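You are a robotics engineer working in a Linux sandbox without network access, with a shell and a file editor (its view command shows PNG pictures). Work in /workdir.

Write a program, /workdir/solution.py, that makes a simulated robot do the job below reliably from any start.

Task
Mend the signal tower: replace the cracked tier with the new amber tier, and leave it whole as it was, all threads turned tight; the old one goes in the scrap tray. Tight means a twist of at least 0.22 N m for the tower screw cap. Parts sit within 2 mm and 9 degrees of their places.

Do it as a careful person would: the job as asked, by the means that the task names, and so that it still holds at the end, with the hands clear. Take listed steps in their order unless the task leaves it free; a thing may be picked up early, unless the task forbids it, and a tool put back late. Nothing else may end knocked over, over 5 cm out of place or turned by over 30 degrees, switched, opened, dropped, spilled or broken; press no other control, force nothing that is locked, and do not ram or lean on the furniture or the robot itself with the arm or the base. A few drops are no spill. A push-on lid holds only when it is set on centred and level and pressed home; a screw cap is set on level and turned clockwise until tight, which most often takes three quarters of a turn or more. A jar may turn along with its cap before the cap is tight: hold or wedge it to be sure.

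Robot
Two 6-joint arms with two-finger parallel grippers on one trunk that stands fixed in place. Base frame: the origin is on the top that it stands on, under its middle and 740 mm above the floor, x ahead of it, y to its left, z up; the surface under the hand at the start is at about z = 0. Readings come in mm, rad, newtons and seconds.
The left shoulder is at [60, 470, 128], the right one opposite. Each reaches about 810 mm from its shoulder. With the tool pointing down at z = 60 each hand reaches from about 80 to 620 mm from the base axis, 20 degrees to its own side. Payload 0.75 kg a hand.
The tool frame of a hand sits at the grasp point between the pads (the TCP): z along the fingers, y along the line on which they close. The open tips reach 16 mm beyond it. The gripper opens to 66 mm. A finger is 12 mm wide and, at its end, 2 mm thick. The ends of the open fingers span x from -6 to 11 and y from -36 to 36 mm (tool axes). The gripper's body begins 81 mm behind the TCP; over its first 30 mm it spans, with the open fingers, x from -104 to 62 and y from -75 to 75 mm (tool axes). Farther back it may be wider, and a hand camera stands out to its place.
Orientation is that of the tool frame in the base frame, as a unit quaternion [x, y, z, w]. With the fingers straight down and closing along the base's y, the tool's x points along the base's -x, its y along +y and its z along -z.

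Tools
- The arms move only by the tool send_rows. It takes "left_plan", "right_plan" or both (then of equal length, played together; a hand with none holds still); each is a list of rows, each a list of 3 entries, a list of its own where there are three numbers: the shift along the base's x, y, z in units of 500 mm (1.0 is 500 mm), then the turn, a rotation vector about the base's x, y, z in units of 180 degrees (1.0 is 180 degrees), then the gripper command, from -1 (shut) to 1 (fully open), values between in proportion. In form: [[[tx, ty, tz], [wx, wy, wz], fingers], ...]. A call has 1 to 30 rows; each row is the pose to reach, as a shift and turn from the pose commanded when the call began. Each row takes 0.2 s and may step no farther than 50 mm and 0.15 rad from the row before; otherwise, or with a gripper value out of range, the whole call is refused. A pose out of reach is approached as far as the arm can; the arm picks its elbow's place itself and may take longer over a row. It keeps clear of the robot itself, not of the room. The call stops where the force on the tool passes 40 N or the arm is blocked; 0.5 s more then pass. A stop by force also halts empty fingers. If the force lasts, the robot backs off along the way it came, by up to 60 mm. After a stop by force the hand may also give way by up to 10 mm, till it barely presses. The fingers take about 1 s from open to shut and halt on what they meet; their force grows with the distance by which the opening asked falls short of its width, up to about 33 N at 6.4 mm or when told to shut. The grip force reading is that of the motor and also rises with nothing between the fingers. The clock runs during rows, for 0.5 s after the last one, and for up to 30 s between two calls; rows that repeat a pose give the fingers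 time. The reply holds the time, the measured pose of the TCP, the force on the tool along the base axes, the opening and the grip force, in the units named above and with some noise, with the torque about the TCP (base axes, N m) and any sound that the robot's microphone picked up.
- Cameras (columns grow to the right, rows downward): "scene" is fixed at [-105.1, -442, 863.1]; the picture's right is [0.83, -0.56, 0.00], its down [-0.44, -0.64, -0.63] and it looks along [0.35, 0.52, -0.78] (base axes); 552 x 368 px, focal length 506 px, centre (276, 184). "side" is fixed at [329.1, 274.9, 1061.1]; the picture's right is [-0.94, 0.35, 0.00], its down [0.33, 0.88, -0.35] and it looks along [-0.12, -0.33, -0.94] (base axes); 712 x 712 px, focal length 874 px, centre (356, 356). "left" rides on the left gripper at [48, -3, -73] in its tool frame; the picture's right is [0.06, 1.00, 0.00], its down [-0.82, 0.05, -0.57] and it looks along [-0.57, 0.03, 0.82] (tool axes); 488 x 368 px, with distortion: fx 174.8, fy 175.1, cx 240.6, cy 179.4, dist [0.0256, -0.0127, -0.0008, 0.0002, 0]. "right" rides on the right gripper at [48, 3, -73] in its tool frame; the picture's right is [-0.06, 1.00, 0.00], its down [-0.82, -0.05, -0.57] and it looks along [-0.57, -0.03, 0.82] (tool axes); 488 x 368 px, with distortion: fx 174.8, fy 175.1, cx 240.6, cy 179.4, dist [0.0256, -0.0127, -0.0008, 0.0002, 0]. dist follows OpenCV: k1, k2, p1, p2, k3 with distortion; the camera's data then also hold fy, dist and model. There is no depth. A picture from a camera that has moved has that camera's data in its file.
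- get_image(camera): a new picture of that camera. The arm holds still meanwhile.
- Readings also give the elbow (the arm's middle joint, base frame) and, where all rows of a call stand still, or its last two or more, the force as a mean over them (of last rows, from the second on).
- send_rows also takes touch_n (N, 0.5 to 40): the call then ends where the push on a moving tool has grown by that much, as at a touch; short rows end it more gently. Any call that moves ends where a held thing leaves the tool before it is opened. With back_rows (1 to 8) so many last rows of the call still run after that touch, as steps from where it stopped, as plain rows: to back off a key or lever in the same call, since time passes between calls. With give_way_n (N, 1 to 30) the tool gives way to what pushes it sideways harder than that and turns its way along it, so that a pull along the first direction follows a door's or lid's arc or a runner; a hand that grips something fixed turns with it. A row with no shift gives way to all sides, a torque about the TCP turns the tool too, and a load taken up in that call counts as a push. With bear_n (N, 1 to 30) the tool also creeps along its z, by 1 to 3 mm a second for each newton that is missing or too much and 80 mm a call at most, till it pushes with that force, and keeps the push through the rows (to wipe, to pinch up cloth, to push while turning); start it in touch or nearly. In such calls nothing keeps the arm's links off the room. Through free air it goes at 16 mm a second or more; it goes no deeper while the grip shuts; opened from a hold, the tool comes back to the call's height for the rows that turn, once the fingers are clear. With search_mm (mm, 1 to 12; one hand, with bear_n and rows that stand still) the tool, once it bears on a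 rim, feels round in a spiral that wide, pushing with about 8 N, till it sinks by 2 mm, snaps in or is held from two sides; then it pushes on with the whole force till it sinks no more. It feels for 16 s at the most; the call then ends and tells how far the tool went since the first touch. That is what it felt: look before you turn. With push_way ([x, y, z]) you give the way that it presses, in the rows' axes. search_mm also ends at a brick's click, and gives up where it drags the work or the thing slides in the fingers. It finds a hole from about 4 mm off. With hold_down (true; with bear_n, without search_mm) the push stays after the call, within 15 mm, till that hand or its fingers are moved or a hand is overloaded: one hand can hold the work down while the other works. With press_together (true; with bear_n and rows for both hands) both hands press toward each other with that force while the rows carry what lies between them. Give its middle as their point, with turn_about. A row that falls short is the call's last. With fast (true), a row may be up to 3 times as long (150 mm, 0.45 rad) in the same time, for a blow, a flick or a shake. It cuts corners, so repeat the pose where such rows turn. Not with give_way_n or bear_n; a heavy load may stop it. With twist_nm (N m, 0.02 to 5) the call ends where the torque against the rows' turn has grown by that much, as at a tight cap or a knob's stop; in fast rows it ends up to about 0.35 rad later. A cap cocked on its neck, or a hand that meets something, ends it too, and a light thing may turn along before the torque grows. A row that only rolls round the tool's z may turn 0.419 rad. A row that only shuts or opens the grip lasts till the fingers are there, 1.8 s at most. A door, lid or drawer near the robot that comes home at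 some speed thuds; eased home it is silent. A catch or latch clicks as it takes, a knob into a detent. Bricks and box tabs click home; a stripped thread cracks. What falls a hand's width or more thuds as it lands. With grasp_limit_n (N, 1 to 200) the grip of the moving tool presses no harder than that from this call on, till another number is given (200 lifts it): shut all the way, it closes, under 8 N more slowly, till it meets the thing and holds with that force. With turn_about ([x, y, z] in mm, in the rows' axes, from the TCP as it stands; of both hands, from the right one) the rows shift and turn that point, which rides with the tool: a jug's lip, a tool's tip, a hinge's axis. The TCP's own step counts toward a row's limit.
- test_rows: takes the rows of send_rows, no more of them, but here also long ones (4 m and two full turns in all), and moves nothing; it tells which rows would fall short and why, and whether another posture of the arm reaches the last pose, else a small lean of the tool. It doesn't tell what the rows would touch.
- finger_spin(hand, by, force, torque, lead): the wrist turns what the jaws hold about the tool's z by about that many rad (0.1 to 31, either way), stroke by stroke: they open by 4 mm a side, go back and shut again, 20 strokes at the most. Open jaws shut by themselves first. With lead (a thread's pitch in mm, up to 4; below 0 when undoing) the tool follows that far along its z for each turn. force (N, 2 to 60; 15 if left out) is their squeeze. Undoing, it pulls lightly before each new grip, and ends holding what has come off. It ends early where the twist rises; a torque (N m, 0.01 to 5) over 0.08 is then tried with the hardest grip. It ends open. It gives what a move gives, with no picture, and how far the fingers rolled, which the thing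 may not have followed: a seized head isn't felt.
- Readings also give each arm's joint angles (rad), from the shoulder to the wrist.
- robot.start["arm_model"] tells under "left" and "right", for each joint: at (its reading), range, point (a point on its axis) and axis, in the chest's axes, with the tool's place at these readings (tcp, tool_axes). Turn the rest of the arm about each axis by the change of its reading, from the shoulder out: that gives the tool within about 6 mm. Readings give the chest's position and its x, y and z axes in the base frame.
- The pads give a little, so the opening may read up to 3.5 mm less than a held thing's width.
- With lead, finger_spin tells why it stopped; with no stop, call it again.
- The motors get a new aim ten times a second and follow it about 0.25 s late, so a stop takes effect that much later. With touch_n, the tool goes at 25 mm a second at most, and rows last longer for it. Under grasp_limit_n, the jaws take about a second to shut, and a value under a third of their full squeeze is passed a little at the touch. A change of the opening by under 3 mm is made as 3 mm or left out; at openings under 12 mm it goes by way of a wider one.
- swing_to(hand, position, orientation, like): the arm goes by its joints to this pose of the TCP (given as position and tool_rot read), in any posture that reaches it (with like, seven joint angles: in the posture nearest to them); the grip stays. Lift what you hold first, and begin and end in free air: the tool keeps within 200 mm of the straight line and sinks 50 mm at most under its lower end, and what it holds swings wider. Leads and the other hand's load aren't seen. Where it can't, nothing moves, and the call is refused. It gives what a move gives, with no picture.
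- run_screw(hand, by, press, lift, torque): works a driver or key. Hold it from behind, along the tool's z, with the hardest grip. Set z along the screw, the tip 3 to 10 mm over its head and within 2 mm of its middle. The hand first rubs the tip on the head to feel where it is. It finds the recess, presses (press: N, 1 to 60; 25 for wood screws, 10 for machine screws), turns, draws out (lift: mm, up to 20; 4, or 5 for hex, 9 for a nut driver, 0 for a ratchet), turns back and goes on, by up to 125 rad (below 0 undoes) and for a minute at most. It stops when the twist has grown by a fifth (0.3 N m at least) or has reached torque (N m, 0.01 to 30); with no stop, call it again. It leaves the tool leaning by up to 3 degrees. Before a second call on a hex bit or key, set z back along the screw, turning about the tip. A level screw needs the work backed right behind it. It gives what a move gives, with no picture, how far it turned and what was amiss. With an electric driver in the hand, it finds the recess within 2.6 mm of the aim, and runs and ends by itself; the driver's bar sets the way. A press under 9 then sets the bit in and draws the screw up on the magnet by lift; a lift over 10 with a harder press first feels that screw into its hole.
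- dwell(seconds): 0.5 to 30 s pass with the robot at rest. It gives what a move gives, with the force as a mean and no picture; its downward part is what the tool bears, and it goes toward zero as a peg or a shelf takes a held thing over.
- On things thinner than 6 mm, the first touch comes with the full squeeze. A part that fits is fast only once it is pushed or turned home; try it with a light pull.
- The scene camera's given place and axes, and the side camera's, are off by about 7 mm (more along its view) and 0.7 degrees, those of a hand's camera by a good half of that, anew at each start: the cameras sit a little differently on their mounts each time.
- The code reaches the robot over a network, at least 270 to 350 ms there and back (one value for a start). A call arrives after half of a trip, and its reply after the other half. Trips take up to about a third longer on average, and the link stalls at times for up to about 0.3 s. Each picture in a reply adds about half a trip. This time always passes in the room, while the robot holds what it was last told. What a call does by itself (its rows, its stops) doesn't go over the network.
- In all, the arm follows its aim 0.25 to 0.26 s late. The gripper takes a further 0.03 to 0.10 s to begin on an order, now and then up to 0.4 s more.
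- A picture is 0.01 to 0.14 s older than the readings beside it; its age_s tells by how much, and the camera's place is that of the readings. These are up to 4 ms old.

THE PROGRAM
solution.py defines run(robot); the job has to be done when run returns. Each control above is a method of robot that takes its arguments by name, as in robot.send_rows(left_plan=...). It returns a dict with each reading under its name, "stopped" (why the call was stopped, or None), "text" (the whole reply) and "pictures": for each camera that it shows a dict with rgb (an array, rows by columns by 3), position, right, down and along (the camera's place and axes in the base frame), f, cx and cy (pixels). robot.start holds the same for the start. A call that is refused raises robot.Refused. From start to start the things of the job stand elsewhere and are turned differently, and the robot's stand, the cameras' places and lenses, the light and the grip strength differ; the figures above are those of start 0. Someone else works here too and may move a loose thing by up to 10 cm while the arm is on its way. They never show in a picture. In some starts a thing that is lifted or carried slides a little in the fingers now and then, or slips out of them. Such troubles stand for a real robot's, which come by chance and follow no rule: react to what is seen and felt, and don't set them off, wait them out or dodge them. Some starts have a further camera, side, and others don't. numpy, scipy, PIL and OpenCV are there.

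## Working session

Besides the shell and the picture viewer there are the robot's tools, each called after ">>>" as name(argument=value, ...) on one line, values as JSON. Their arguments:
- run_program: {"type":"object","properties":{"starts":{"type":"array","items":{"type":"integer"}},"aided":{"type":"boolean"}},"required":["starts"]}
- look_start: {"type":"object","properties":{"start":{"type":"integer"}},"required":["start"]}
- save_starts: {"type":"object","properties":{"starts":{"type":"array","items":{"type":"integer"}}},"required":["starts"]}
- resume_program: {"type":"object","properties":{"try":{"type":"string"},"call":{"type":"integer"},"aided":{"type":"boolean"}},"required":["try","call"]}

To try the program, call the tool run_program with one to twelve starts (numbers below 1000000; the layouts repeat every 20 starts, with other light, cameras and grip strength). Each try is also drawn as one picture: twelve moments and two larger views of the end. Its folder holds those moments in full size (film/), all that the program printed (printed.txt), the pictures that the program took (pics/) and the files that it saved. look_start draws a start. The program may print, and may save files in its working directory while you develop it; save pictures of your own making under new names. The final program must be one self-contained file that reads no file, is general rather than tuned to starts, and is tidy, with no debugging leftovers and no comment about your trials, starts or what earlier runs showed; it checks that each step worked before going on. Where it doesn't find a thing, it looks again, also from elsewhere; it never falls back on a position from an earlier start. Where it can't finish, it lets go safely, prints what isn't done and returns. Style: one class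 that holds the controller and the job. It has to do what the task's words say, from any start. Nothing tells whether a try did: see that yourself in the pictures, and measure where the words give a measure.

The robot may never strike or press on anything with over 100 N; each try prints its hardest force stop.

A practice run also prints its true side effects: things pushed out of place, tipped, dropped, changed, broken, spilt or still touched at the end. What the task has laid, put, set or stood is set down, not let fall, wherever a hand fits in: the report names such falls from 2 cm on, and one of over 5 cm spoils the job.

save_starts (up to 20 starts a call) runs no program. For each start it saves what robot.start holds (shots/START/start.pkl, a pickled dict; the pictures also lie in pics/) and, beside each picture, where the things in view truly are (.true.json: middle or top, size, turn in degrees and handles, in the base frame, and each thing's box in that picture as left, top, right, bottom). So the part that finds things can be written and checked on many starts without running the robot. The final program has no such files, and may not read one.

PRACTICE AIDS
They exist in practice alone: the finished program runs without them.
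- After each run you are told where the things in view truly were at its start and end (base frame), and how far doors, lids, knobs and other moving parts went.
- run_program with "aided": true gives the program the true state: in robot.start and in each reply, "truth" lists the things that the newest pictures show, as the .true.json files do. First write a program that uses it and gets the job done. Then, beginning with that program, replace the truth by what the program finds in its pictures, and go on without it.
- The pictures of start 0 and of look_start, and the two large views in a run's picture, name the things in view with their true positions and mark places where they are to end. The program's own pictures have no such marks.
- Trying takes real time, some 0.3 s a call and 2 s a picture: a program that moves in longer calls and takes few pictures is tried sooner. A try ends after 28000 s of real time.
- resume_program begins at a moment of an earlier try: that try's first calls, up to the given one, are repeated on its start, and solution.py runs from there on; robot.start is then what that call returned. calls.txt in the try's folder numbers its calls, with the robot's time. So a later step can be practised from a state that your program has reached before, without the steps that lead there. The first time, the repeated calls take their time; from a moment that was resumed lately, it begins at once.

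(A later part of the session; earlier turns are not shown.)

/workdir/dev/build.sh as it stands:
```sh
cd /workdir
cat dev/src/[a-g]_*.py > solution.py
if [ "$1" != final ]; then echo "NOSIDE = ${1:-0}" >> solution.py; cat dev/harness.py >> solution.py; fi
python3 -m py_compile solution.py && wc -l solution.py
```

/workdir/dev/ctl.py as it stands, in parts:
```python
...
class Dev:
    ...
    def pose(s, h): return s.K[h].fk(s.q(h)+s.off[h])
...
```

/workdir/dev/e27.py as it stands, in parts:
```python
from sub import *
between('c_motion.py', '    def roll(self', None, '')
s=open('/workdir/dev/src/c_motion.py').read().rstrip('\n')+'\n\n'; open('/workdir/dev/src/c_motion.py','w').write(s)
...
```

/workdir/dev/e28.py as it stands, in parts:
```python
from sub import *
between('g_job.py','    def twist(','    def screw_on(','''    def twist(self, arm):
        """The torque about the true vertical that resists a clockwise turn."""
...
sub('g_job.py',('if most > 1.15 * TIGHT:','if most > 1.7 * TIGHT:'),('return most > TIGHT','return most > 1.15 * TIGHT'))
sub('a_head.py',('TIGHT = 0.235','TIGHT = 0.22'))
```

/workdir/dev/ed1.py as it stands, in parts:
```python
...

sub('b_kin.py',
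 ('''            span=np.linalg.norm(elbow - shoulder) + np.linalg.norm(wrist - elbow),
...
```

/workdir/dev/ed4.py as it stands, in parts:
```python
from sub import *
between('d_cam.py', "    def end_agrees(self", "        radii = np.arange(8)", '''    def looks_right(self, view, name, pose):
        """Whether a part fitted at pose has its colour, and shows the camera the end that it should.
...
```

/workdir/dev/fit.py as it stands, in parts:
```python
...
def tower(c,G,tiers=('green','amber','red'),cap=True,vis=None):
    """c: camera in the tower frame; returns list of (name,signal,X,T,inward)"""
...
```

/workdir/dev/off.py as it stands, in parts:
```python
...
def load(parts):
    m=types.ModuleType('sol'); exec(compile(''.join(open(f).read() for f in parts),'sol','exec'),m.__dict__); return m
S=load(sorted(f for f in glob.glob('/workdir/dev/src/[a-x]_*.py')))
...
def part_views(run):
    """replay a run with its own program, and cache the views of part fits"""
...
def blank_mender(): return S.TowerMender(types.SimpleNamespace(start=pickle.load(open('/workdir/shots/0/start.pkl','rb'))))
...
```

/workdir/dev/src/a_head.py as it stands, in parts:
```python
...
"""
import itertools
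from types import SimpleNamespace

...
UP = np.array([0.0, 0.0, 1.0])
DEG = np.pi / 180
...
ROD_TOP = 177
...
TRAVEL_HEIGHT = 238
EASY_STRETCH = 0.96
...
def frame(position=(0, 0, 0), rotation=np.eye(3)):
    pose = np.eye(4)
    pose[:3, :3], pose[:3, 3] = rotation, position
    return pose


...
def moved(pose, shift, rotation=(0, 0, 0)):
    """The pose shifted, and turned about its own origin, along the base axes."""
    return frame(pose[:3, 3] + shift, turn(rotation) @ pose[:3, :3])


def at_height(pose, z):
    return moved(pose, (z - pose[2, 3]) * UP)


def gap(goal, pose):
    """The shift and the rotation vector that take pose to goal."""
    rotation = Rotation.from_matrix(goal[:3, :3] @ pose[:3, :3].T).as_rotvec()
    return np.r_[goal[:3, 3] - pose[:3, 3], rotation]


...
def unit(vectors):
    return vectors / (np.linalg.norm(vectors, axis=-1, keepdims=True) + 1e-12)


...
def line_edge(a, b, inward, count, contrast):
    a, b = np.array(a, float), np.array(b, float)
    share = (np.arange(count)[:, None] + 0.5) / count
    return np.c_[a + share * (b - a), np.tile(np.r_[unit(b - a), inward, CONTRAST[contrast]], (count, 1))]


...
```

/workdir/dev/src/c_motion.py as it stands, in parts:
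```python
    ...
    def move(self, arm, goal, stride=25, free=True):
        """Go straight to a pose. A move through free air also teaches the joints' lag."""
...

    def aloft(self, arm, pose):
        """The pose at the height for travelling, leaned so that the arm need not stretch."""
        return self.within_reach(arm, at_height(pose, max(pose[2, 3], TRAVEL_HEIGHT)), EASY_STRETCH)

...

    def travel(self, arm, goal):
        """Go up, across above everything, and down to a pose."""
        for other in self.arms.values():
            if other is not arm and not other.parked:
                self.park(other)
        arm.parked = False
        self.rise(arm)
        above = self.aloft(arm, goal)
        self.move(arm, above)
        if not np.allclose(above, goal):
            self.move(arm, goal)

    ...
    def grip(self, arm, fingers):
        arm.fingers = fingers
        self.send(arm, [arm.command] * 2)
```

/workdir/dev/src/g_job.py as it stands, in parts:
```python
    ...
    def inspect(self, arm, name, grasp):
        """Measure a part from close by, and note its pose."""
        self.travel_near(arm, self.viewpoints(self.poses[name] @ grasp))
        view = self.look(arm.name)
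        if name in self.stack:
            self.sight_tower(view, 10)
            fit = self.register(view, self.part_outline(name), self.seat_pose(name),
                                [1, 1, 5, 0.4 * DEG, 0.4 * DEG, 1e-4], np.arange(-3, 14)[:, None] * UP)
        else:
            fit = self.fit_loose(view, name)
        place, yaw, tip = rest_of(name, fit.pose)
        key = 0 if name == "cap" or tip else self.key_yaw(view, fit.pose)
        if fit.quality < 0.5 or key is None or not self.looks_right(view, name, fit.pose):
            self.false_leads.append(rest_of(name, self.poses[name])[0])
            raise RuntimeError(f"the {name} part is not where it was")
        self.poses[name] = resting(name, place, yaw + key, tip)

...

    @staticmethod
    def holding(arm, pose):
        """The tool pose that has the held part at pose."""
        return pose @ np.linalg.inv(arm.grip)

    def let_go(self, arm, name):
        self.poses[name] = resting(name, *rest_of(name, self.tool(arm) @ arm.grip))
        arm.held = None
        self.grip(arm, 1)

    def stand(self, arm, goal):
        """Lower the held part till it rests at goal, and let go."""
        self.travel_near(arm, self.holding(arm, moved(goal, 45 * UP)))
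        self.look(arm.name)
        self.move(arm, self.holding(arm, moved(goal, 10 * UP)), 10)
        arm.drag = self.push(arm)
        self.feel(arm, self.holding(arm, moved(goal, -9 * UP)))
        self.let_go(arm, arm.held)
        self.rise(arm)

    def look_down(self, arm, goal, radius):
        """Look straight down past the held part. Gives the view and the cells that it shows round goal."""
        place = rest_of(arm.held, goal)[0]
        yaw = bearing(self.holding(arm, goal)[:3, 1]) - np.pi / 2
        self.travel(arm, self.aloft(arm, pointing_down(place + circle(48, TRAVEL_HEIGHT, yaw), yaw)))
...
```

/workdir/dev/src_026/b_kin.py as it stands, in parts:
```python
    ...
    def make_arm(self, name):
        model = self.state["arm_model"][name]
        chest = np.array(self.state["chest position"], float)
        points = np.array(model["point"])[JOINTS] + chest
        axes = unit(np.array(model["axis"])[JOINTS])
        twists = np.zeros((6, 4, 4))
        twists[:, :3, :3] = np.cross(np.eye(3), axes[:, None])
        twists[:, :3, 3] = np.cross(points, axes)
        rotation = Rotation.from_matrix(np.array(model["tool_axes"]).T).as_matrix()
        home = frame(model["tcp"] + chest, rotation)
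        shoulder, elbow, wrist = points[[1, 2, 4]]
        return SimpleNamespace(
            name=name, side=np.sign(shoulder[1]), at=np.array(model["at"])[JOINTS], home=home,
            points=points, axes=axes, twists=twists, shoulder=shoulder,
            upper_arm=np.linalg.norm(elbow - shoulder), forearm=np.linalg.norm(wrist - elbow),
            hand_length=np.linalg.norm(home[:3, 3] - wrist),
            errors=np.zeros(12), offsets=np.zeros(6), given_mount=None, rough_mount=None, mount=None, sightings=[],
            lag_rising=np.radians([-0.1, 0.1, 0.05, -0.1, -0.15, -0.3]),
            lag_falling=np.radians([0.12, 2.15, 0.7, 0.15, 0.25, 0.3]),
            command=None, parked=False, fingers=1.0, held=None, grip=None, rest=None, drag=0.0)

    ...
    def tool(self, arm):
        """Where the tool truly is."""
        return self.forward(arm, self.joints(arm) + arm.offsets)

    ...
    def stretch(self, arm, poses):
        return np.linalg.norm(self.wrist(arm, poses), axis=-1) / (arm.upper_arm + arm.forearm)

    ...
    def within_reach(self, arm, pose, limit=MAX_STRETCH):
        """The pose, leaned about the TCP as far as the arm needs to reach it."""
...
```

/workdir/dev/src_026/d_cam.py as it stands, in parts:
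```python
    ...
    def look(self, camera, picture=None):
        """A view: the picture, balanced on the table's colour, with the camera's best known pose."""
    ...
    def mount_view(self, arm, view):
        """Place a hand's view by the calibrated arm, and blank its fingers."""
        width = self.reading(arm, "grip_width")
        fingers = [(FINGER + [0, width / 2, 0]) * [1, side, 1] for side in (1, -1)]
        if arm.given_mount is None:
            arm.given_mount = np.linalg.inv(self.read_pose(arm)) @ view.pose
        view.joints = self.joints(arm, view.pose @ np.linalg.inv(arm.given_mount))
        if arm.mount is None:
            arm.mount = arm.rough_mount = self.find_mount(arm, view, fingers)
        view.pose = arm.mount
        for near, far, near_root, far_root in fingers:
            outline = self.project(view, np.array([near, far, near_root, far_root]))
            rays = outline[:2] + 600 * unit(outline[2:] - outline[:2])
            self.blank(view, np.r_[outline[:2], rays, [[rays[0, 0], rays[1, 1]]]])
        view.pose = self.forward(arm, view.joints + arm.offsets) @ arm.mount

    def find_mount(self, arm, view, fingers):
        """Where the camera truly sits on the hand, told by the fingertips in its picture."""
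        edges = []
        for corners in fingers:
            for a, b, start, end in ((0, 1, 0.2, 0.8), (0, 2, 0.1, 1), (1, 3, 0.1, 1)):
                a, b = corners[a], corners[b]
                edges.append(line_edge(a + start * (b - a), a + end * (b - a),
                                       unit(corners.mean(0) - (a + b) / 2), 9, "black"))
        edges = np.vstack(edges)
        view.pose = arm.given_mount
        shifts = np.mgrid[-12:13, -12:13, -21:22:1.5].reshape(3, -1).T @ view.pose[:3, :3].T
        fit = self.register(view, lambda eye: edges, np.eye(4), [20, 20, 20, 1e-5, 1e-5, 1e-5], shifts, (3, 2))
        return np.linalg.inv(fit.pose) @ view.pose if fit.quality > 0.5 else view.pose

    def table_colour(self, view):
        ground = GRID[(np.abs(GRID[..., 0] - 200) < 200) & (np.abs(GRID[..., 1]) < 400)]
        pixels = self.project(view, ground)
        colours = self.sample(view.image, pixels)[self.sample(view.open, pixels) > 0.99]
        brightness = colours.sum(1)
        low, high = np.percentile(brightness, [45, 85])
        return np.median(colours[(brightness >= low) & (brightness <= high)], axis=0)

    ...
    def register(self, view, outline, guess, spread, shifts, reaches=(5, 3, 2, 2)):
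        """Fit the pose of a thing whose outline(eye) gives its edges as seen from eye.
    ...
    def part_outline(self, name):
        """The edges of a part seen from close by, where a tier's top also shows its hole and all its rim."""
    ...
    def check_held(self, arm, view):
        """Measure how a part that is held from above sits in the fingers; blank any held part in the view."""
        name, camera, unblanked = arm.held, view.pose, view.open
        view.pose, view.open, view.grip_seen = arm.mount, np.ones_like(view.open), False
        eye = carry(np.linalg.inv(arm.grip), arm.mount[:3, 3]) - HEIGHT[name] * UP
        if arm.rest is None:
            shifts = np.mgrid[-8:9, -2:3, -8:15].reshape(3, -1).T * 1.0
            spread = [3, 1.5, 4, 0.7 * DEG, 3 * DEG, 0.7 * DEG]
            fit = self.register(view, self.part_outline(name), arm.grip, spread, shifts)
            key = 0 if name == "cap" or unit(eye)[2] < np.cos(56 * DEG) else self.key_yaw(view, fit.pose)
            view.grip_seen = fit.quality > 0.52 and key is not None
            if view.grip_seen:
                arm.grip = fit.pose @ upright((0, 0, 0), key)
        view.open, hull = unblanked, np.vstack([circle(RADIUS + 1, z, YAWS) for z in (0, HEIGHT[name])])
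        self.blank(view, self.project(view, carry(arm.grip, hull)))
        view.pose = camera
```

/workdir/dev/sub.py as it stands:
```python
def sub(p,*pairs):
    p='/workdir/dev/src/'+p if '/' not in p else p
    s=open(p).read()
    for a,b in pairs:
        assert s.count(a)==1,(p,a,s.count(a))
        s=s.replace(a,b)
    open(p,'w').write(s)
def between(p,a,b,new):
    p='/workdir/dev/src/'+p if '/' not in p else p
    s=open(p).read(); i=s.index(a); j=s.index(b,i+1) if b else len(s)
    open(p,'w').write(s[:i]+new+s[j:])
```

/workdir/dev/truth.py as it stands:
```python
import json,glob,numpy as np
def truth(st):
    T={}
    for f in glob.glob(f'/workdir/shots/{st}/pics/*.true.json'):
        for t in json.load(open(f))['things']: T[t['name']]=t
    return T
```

```bash
cd /workdir; cat dev/m1.py; cat dev/off.py; ls runs | tail -20; df -h /workdir | tail -1
```

```text
from off import *
import os,copy
def views(run):
    start,rec=pickle.load(open(run+'/log.pkl','rb'))
    m=S.TowerMender(types.SimpleNamespace(start=start)); out={h:[] for h in S.HANDS}
    sts=[start]; last=start
    for k,kw,r in rec:
        if k=='get_image': sts.append({**last,'pictures':r['pictures']})
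        else: last=r
    for st in sts:
        for h in S.HANDS:
            p=(st.get('pictures') or {}).get(h)
            if p is None or st[h+'_grip_width']<65: continue
            m.state=st; arm=m.arms[h]
            axes=S.Rotation.from_matrix(np.array([p[k] for k in ('right','down','along')]).T)
            v=types.SimpleNamespace(camera=h,pose=S.frame(p['position'],axes.as_matrix()),image=cv2.GaussianBlur(p['rgb'].astype(np.float32),(0,0),.6),open=np.ones(p['rgb'].shape[:2],np.float32),focal=np.array([p['f'],p.get('fy',p['f'])]),centre=np.array([p['cx'],p['cy']])-.5,distortion=p.get('dist'),maps={})
            if arm.given_mount is None: arm.given_mount=np.linalg.inv(m.read_pose(arm))@v.pose
            j=m.reading(arm,'joint angles')
            if all(np.abs(j-o[0]).max()>.14 for o in out[h]): out[h].append((j,v,st[h+'_grip_width']))
    return m,out
def fit(m,h,vs,how=np.mean):
    v=copy.copy(vs[0][1]); v.image=how([x[1].image for x in vs],axis=0); w=np.mean([x[2] for x in vs])
    fingers=[(S.FINGER+[0,w/2,0])*[1,s,1] for s in (1,-1)]; q={}
    rg=m.register
    def reg(*a): q['f']=rg(*a); return q['f']
    m.register=reg; m.find_mount(m.arms[h],v,fingers); del m.register
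    return q['f'].pose[:3,3],q['f'].quality
if __name__=='__main__':
    R=[]
    for run in sorted(glob.glob('/workdir/runs/028_*')+glob.glob('/workdir/runs/024_*')):
        m,V=views(run)
        for h in S.HANDS:
            vs=V[h]; gold,qg=fit(m,h,vs)
            res=[fit(m,h,vs[1:2]),fit(m,h,vs[:1]),fit(m,h,vs[:2]),fit(m,h,vs[:4]),fit(m,h,vs[:4],np.median)]
            R.append([np.linalg.norm(p-gold) for p,q in res])
            print(run[-11:],h[0],len(vs),gold.round(1),'%.2f'%qg,' | '.join('%.1f q%.2f'%(np.linalg.norm(p-gold),q) for p,q in res))
    print(np.mean(R,0),np.max(R,0))
import pickle,sys,glob,types,cv2,numpy as np,importlib
sys.path.insert(0,'/workdir'); sys.path.insert(0,'/workdir/dev')
np.set_printoptions(precision=2,suppress=True,linewidth=200)
from truth import truth
def load(parts):
    m=types.ModuleType('sol'); exec(compile(''.join(open(f).read() for f in parts),'sol','exec'),m.__dict__); return m
S=load(sorted(f for f in glob.glob('/workdir/dev/src/[a-x]_*.py')))
def collected(st):
    o=pickle.load(open(sorted(glob.glob(f'/workdir/runs/0[12]*_start{st}/log.pkl'))[0],'rb'))
    T=truth(st%20)
    for p in o['pics']:
        for t in p[3]: T[t['name']]=t
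    return o,T
def u8(im): return np.clip(im[...,::-1],0,255).astype(np.uint8)
def sheet(ims,cols,out='/workdir/dev/a.png'):
    ims=list(ims)
    while len(ims)%cols: ims.append(ims[0]*0)
    cv2.imwrite(out,np.vstack([np.hstack(ims[r:r+cols]) for r in range(0,len(ims),cols)]))
def drawfit(m,v,pose,outline,size=300,txt=''):
    e=outline(S.carry(np.linalg.inv(pose),v.pose[:3,3])); u=m.project(v,S.carry(pose,e[:,:3]))
    c=(u.min(0)+u.max(0))/2; h=max(np.ptp(u,axis=0))/2+8; k=size/(2*h)
    A=np.array([[k,0,-k*(c[0]-h)],[0,k,-k*(c[1]-h)]]); im=cv2.warpAffine(u8(255*(v.image/255)**.75),A,(size,size),flags=cv2.INTER_CUBIC)
    op=m.sample(v.open,u)
    for p,o in zip(u,op): cv2.circle(im,tuple(((A@np.r_[p,1])*8).astype(int).tolist()),8,(255,255,0) if o>.99 else (255,0,255),-1,cv2.LINE_AA,3)
    cv2.putText(im,txt,(3,size-6),0,.45,(0,255,255),1,cv2.LINE_AA)
    return im
def surveys():
    C=pickle.load(open('/workdir/dev/survey.pkl','rb'))
    for st,(V,tower,T,c) in C.items():
        m=S.TowerMender(types.SimpleNamespace(start=pickle.load(open(f'/workdir/shots/{st%20}/start.pkl','rb')))); m.tower=tower
        V=[types.SimpleNamespace(**{**vars(v),'image':v.image.astype(np.float32),'open':v.open.astype(np.float32),'maps':{}}) for v in V]
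        yield st,m,V,T,tower[:3,3]-c
class Replay:
    class Refused(Exception): pass
    def __init__(s,run):
        s.start,s.rec=pickle.load(open(glob.glob(f'/workdir/runs/{run}*/log.pkl')[0],'rb')); s.i=0; s.truth={}
        if 'NOSIDE = 1' in open(glob.glob(f'/workdir/runs/{run}*/')[0]+'solution.py').read(): s.start['pictures'].pop('side',None)
    def __getattr__(s,k):
        def call(**kw):
            n,_,r=s.rec[s.i]; s.i+=1
            assert n==k,(s.i,n,k)
            for t in r.get('truth') or []: s.truth[t['name']]=t
            return r
        return call
def run_module(run):
    src=open(glob.glob(f'/workdir/runs/{run}*/')[0]+'solution.py').read().split('# ---- development harness')[0]
    m=types.ModuleType('old'); exec(compile(src,'old','exec'),m.__dict__); return m
NAME={'cap':'tower screw cap','red':'red tier','cracked':'cracked tier','amber':'amber tier','green':'green tier'}
def part_views(run):
    """replay a run with its own program, and cache the views of part fits"""
    import os,copy
    f=glob.glob(f'/workdir/runs/{run}*/')[0]+'parts.pkl'
    if not os.path.exists(f):
        O=run_module(run); R=Replay(run); m=O.TowerMender(R); out=[]; cur={}
        po=O.TowerMender.part_outline; rg=O.TowerMender.register
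        def part_outline(s,name,*a): cur['n']=name; return po(s,name,*a)
        def register(s,view,outline,guess,spread,shifts=None,*a):
            r=rg(s,view,outline,guess,spread,shifts,*a); name=cur.pop('n',None)
            if name:
                arm=s.arms[view.camera]; v=copy.copy(view); v.image=view.image.astype(np.float16); v.open=view.open.astype(np.uint8); v.maps={}
                out.append(dict(name=name,view=v,guess=guess,spread=spread,shifts=shifts,pose=r.pose,quality=r.quality,held=arm.held,rod=name in s.stack,tool=s.tool(arm),tower=s.tower,truth=R.truth.get(NAME[name]),call=R.i))
            return r
        O.TowerMender.part_outline=part_outline; O.TowerMender.register=register
        try: m.mend()
        except (AssertionError,IndexError) as e: print('replay ended',e)
        pickle.dump(out,open(f,'wb'))
    out=pickle.load(open(f,'rb'))
    for o in out: o['view'].image=o['view'].image.astype(np.float32); o['view'].open=o['view'].open.astype(np.float32)
    return out
def blank_mender(): return S.TowerMender(types.SimpleNamespace(start=pickle.load(open('/workdir/shots/0/start.pkl','rb'))))
def tower_views(run):
    import os,copy
    f=glob.glob(f'/workdir/runs/{run}*/')[0]+'towers.pkl'
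    if not os.path.exists(f):
        O=run_module(run); R=Replay(run); m=O.TowerMender(R); out=[]; rg=O.TowerMender.register
        def register(s,view,outline,guess,spread,shifts=None,*a):
            r=rg(s,view,outline,guess,spread,shifts,*a)
            if outline.__name__=='tower_outline' and view.camera in S.HANDS:
                arm=s.arms[view.camera]; v=copy.copy(view); v.image=view.image.astype(np.float16); v.open=view.open.astype(np.uint8); v.maps={}
                out.append(dict(view=v,guess=guess,shifts=shifts,pose=r.pose,quality=r.quality,held=arm.held,stack=list(s.stack),tool=s.tool(arm),call=R.i))
            return r
        O.TowerMender.register=register
        try: m.mend()
        except (AssertionError,IndexError) as e: print('replay ended',e)
        pickle.dump(out,open(f,'wb'))
    out=pickle.load(open(f,'rb'))
    for o in out: o['view'].image=o['view'].image.astype(np.float32); o['view'].open=o['view'].open.astype(np.float32)
    return out
026_start10
026_start4
026_start7
026_start9
027_start20
027_start29
027_start49
027_start55
028_start39
028_start40
028_start41
028_start42
028_start43
028_start44
028_start45
028_start46
028_start47
028_start50
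028_start69
028_start75
/dev/vda        252G  6.2G   75G   8% /
```

```bash
cd /workdir; cat dev/slide.py; python3 dev/slide.py 028; python3 dev/slide.py 024 | head -40
```

```text
import pickle,sys,glob,numpy as np
N={'tower screw cap':9,'red tier':23,'cracked tier':23,'amber tier':23}
for run in sorted(glob.glob(f'/workdir/runs/{sys.argv[1]}*')):
    s,rec=pickle.load(open(run+'/log.pkl','rb')); last={}; T={}; out=[]; n={}
    for i,(k,kw,r) in enumerate(rec):
        for t in r.get('truth') or []: T[t['name']]=t
        if k=='get_image': continue
        for h in ('left','right'):
            held=40<r[h+'_grip_width']<58; p=np.array(r[h+'_position'])
            if not held:
                if h in last and r[h+'_grip_width']<40 or (h in last and 'left the tool' in (r['stopped'] or '')): out.append(f"#{i+1} LOST {last[h][0][:5]} n{n[h]} z{p[2]:.0f}")
                last.pop(h,None); n[h]=0; continue
            nm=min(N,key=lambda x:np.linalg.norm(np.array(T[x]['centre'])+[0,0,12]-p) if x in T else 1e9); d=p[2]-T[nm]['centre'][2]
            if h in last and last[h][0]==nm and abs(d-last[h][1])>5.5: out.append(f"#{i+1} {nm[:5]} n{n[h]} {d-last[h][1]:+.0f} z{last[h][2][2]:.0f}>{p[2]:.0f} xy{np.linalg.norm((p-last[h][2])[:2]):.0f}")
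            last[h]=(nm,d,p); n[h]=n.get(h,0)+1
    print(run[-11:],' | '.join(out))
028_start39 #77 LOST tower n8 z244
028_start40 
028_start41 #143 crack n1 +24 z115>214 xy3 | #147 crack n4 +6 z245>244 xy47 | #191 LOST crack n1 z151 | #357 amber n16 -13 z191>121 xy2
028_start42 
028_start43 #137 crack n3 +9 z230>241 xy245 | #165 LOST amber n1 z132
028_start44 #247 red t n1 +13 z40>239 xy2 | #284 tower n1 +6 z22>244 xy5
028_start45 
028_start46 
028_start47 
028_start50 #36 LOST tower n1 z200 | #53 LOST tower n1 z200
028_start69 #145 red t n1 +18 z156>213 xy2
028_start75 
024_start26 #84 LOST tower n10 z239 | #169 crack n15 +6 z328>243 xy278 | #297 LOST red t n1 z143
024_start27 #79 LOST tower n10 z241 | #338 LOST tower n1 z189
024_start28 #186 LOST amber n1 z187
024_start30 #143 crack n1 +15 z116>214 xy0 | #161 crack n9 +9 z330>301 xy169 | #368 LOST tower n1 z203
024_start31 
024_start32 
024_start33 
024_start34 
024_start35 
024_start36 #100 LOST red t n1 z207
024_start37 #139 LOST crack n1 z196
024_start38 #171 crack n10 -6 z301>330 xy156 | #185 crack n15 +12 z328>232 xy380 | #254 crack n14 +7 z324>239 xy260
```

```bash
cd /workdir; cp -r dev/src dev/src_028; cat > /tmp/e1.py <<'EOF'
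from sub import *
sub('b_kin.py',
("""            errors=np.zeros(12), offsets=np.zeros(6), given_mount=None, rough_mount=None, mount=None, sightings=[],
""","""            errors=np.zeros(12), offsets=np.zeros(6), given_mount=None, rough_mount=None, mount=None, sightings=[],
            backdrops={"start": np.float32(self.state["pictures"][name]["rgb"])},
"""))
between('d_cam.py',"        if arm.mount is None:\n","        view.pose = arm.mount\n",
"""        if arm.mount is None or (width > 64 and len(arm.backdrops) < 8):
            arm.backdrops[tuple(np.round(view.joints / (10 * DEG)))] = view.image.copy()
            arm.rough_mount = self.find_mount(arm, view, fingers)
            arm.mount = moved(arm.rough_mount, arm.errors[6:9], arm.errors[9:])
""")
between('d_cam.py',"    def find_mount(","    def table_colour(",
'''    def find_mount(self, arm, view, fingers):
        """Where the camera truly sits on the hand, told by the open fingertips.

        They are fitted in the mean of pictures from several places, in which all else fades.
        """
        edges = []
        for corners in fingers:
            for a, b, start, end in ((0, 1, 0.2, 0.8), (0, 2, 0.1, 1), (1, 3, 0.1, 1)):
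                a, b = corners[a], corners[b]
                edges.append(line_edge(a + start * (b - a), a + end * (b - a),
                                       unit(corners.mean(0) - (a + b) / 2), 9, "black"))
        edges, mean = np.vstack(edges), copy.copy(view)
        mean.pose, mean.image = arm.given_mount, np.mean(list(arm.backdrops.values()), axis=0)
        shifts = np.mgrid[-12:13, -12:13, -21:22:1.5].reshape(3, -1).T @ mean.pose[:3, :3].T
        fit = self.register(mean, lambda eye: edges, np.eye(4), [8] * 3 + [0.6 * DEG] * 3, shifts, (3, 2))
        return np.linalg.inv(fit.pose) @ mean.pose if fit.quality > 0.5 else mean.pose

''')
sub('a_head.py',("import itertools\n","import copy\nimport itertools\n"))
between('c_motion.py',"    def aloft(","    def travel(",
'''    @staticmethod
    def travel_height(arm):
        """The tool's height for passing over the tower; more where a part has slid down in the fingers."""
        hang = np.linalg.norm(arm.grip[:3, 3]) if arm.held else 0
        return max(TRAVEL_HEIGHT, ROD_TOP + 27 + hang)

    def aloft(self, arm, pose):
        """The pose at the height for travelling, leaned so that the arm need not stretch."""
        return self.within_reach(arm, at_height(pose, max(pose[2, 3], self.travel_height(arm))), EASY_STRETCH)

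    def rise(self, arm):
        """Go up to the height for travelling, with an eye on the held part; straight while it is on the rod."""
        for _ in range(4):
            part = self.tool(arm) @ arm.grip if arm.held else None
            if arm.held and np.linalg.norm(part[:2, 3] - self.tower[:2, 3]) < 15 and part[2, 3] < ROD_TOP:
                self.move(arm, self.holding(arm, at_height(part, ROD_TOP + 6)), 8, free=False)
            elif self.tool(arm)[2, 3] < self.travel_height(arm) - 8:
                self.move(arm, self.aloft(arm, self.tool(arm)))
            else:
                return
            if arm.held:
                self.look(arm.name)

''')
sub('g_job.py',("""        self.look(arm.name)
        self.move(arm, self.holding(arm, moved(goal, 10 * UP)), 10)
""","""        margin = 10 if self.look(arm.name).grip_seen else 30
        self.move(arm, self.holding(arm, moved(goal, margin * UP)), 10)
"""))
EOF
PYTHONPATH=dev python3 /tmp/e1.py; cat dev/r3.py; cat dev/r2.py
```

```text
from off import *
run,a,b=sys.argv[1],int(sys.argv[2]),int(sys.argv[3])
O=run_module(run); start,rec=pickle.load(open(f'/workdir/runs/{run}/log.pkl','rb'))
m=O.TowerMender(types.SimpleNamespace(start=start)); arm=m.arms[sys.argv[4]]; cmd=None
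for i,(k,kw,r) in enumerate(rec):
    if k=='get_image': continue
    m.state=r; p=kw.get(arm.name+'_plan')
    if k=='swing_to' and kw['hand']==arm.name: cmd=O.frame(kw['position'],O.Rotation.from_quat(kw['orientation']).as_matrix())
    elif p: cmd=O.moved(cmd,np.array(p[-1][0])*500,np.array(p[-1][1])*np.pi)
    else: continue
    if a<=i+1<=b:
        jc=np.degrees(m.joints(arm,cmd)); j=np.degrees(m.joints(arm))
        print(i+1,k[:5],len(p) if p else '','%.1f'%r['time'],'cmd',cmd[:3,3].round(1),'s%.3f'%m.stretch(arm,cmd),jc.round(1),'lag',(j-jc).round(1),'z %.1f'%r[arm.name+'_position'][2],'w%.0f'%r[arm.name+'_grip_width'], r['text'].count('reach') or '')
from off import *
run,a,b=sys.argv[1],int(sys.argv[2]),int(sys.argv[3])
start,rec=pickle.load(open(f'/workdir/runs/{run}/log.pkl','rb'))
h=sys.argv[4]
for i,(k,kw,r) in enumerate(rec):
    if a<=i+1<=b and k!='get_image':
        p=kw.get(h+'_plan'); q=np.array(r[h+'_tool_rot']); z=S.Rotation.from_quat(q).as_matrix()[:,2]
        print(i+1,k[:5],'%.1f'%r['time'],len(p) if p else '',np.array(p[-1][0])*500 if p else np.array(kw.get('position')),np.array(p[-1][1])*180 if p else '',np.array(r[h+'_position']),np.degrees(r[h+'_joint angles'])[[0,1,3,4,5,6]].round(1),'T',np.array(r[h+'_wrist_torque']),'%.2f'%(-z@r[h+'_wrist_torque']))
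```

```bash
cd /workdir; cat > /tmp/e2.py <<'EOF'
from sub import *
sub('d_cam.py',("""            shifts = np.mgrid[-8:9, -2:3, -8:15].reshape(3, -1).T * 1.0
            spread = [3, 1.5, 4, 0.7 * DEG, 3 * DEG, 0.7 * DEG]
            fit = self.register(view, self.part_outline(name), arm.grip, spread, shifts)
""","""            shifts = np.mgrid[-7:8, -7:8, -28:11].reshape(3, -1).T @ arm.grip[:3, :3].T
            spread = [4, 1.5, 8, 0.7 * DEG, 3 * DEG, 0.7 * DEG]
            fit = self.register(view, self.part_outline(name), arm.grip, spread, shifts[np.abs(shifts[:, 1]) < 2.5])
"""))
EOF
PYTHONPATH=dev python3 /tmp/e2.py; cat > dev/h1.py <<'EOF'
from off import *
import copy,time
m=blank_mender(); R=[]
for run in sorted(glob.glob('/workdir/runs/028_*')):
    run=run.split('/')[-1]
    for o in part_views(run):
        if not o['held'] or o['spread'][1]!=1.5: continue
        arm=m.arms[o['view'].camera]; arm.held=o['name']; arm.rest=None; arm.mount=o['view'].pose; m.stack=[]
        row=[]
        for up in (0,12,24):
            arm.grip=(o['pose'] if o['quality']>.6 and up else o['guess'])@S.frame((0,0,up)); v=copy.copy(o['view']); v.maps={}
            q={}; rg=m.register
            def reg(*a): q['f']=rg(*a); return q['f']
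            m.register=reg; m.check_held(arm,v); del m.register
            d=S.gap(q['f'].pose,o['pose']); row+=[np.linalg.norm(d[:3]),q['f'].quality,v.grip_seen]
            if up==0: foot=(o['tool']@q['f'].pose)[2,3]
        R.append(row)
        if max(row[0],row[3],row[6])>1.5 or not all(row[2::3]): print(run,o['call'],o['name'],'old q%.2f'%o['quality'],'hang %.0f'%np.linalg.norm(o['pose'][:3,3]),np.array(row),'foot old %.1f new %.1f'%((o['tool']@o['pose'])[2,3],foot),o['truth']['foot_top_z'][0],flush=True)
R=np.array(R); print(len(R),np.median(R,0),np.percentile(R,95,0))
EOF
cd dev; time python3 h1.py
```

```text
Trying again: the cap part slipped out of the fingers.
The tower is mended, its cap is tight and the cracked tier is in the scrap tray.
Trying again: the cap part is not where it was.
The tower is mended, its cap is tight and the cracked tier is in the scrap tray.
Trying again: the left arm fell short of its aim.
Trying again: the cracked part is not where it was.
Trying again: the cracked part slipped out of the fingers.
Trying again: the amber part does not sit home.
Trying again: the amber part does not sit home.
The tower is mended, its cap is tight and the cracked tier is in the scrap tray.
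028_start41 146 cracked old q0.20 hang 50 [ 9.18  0.81  1.    6.22  0.51  0.   41.25  0.23  0.  ] foot old 200.5 new 191.4 179.0
028_start41 149 cracked old q0.16 hang 45 [15.03  0.88  1.   11.99  0.54  1.    2.4   0.15  0.  ] foot old 40.2 new 25.8 24.0
The tower is mended, its cap is tight and the cracked tier is in the scrap tray.
Trying again: the amber part slipped out of the fingers.
The tower is mended, its cap is tight and the cracked tier is in the scrap tray.
The tower is mended, its cap is tight and the cracked tier is in the scrap tray.
The tower is mended, its cap is tight and the cracked tier is in the scrap tray.
The tower is mended, its cap is tight and the cracked tier is in the scrap tray.
The tower is mended, its cap is tight and the cracked tier is in the scrap tray.
Trying again: the cap part slipped out of the fingers.
Trying again: the cap part slipped out of the fingers.
The tower is mended, its cap is tight and the cracked tier is in the scrap tray.
The tower is mended, its cap is tight and the cracked tier is in the scrap tray.
The tower is mended, its cap is tight and the cracked tier is in the scrap tray.
174 [0.01 0.83 1.   0.02 0.83 1.   0.02 0.83 1.  ] [0.04 0.96 1.   0.11 0.97 1.   0.12 0.97 1.  ]
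real	6m43.670s
user	6m25.495s
sys	0m23.933s
```

```bash
cd /workdir/dev; cat > /tmp/t.py <<'EOF'
from off import *
start,rec=pickle.load(open('/workdir/runs/028_start41/log.pkl','rb'))
for i in range(140,152):
    k,kw,r=rec[i]; t=[x for x in r.get('truth') or [] if x['name']=='cracked tier']
    print(i+1,k,kw.get('camera'),r.get('right_position'),r.get('left_position'),[(x['centre'],x['foot_top_z'],x['tilt']) for x in t])
EOF
PYTHONPATH=. python3 /tmp/t.py; grep -n -A14 'bring cracked' ../runs/028_start41/out.txt | tail -5; grep -n 'check_held' ../runs/028_start41/out.txt | sed -n 1,12p
```

```text
596-     register f99 right tower q0.87 d[-4.3  4.5 -4.5] [-0.5 -0.2  0.5]
597-     find_tray None
598-   search_table cracked [280. 132.   0.] 0.95
599-   locate cracked tray [280. 132.   4.] yaw-59.9 tilt0.0 TRUE [274.0, 133.0] z4.0 key-61 tilt0
600-> free_hands  #495 t926
74:     check_held True grip [-2.6 -2.  25.1] -> [ 107.  -138.1  213.3] yaw135.0 tilt1.2 TRUE [98.0, -139.0] z216.0 key172 tilt0
79:       check_held True grip [-2.7 -1.9 25.4] -> [  79.5 -180.6   45.1] yaw134.8 tilt0.7 TRUE [70.0, -186.0] z48.0 key171 tilt1
122:     check_held True grip [ 1.  -1.7 34.5] -> [ 287.7 -259.5  202.6] yaw71.5 tilt0.2 TRUE [280.0, -256.0] z204.0 key72 tilt0
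128:       check_held True grip [ 1.  -1.7 34.5] -> [ 239.3 -259.9   46.1] yaw75.2 tilt0.2 TRUE [229.0, -259.0] z49.0 key76 tilt0
170:     check_held False grip [14.3  0.9 31.6] -> [318.7 134.4 213.4] yaw-89.9 tilt23.6 TRUE [314.0, 132.0] z179.0 key-88 tilt25
175:       check_held False grip [14.3  0.9 31.6] -> [283.5 130.8  49.8] yaw-90.3 tilt0.2 TRUE [279.0, 130.0] z24.0 key-89 tilt2
183:       check_held True grip [22.5  2.  50.9] -> [ 90.7  96.7 188.3] yaw149.3 tilt24.0 TRUE [76.0, 89.0] z174.0 key153 tilt24
189:         check_held True grip [22.6  2.1 51. ] -> [ 98.8 120.9  44.1] yaw152.0 tilt0.2 TRUE [92.0, 122.0] z43.0 key153 tilt0
280:     check_held True grip [12.8  0.8 31.2] -> [316.4 133.1 210.9] yaw-62.0 tilt23.5 TRUE [318.0, 132.0] z195.0 key-58 tilt24
285:       check_held True grip [12.8  0.8 31.2] -> [277.7 132.4  48.7] yaw-60.2 tilt0.3 TRUE [270.0, 134.0] z47.0 key-61 tilt0
334:       check_held True grip [-2.8 -2.7 33.4] -> [233.4 -97.6 204.3] yaw-178.7 tilt1.5 TRUE [224.0, -101.0] z205.0 key-179 tilt1
339:       check_held True grip [-2.8 -2.  33.5] -> [231.1 -99.  184. ] yaw-179.4 tilt0.3 TRUE [220.0, -100.0] z184.0 key-180 tilt0Traceback (most recent call last):
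  File "/tmp/t.py", line 1, in <module>
    from off import *
  File "/workdir/dev/off.py", line 1, in <module>
    import pickle,sys,glob,types,cv2,numpy as np,importlib
ModuleNotFoundError: No module named 'cv2'
```

```bash
cd /workdir; bash dev/build.sh 0
```

```text
1677 solution.py
```

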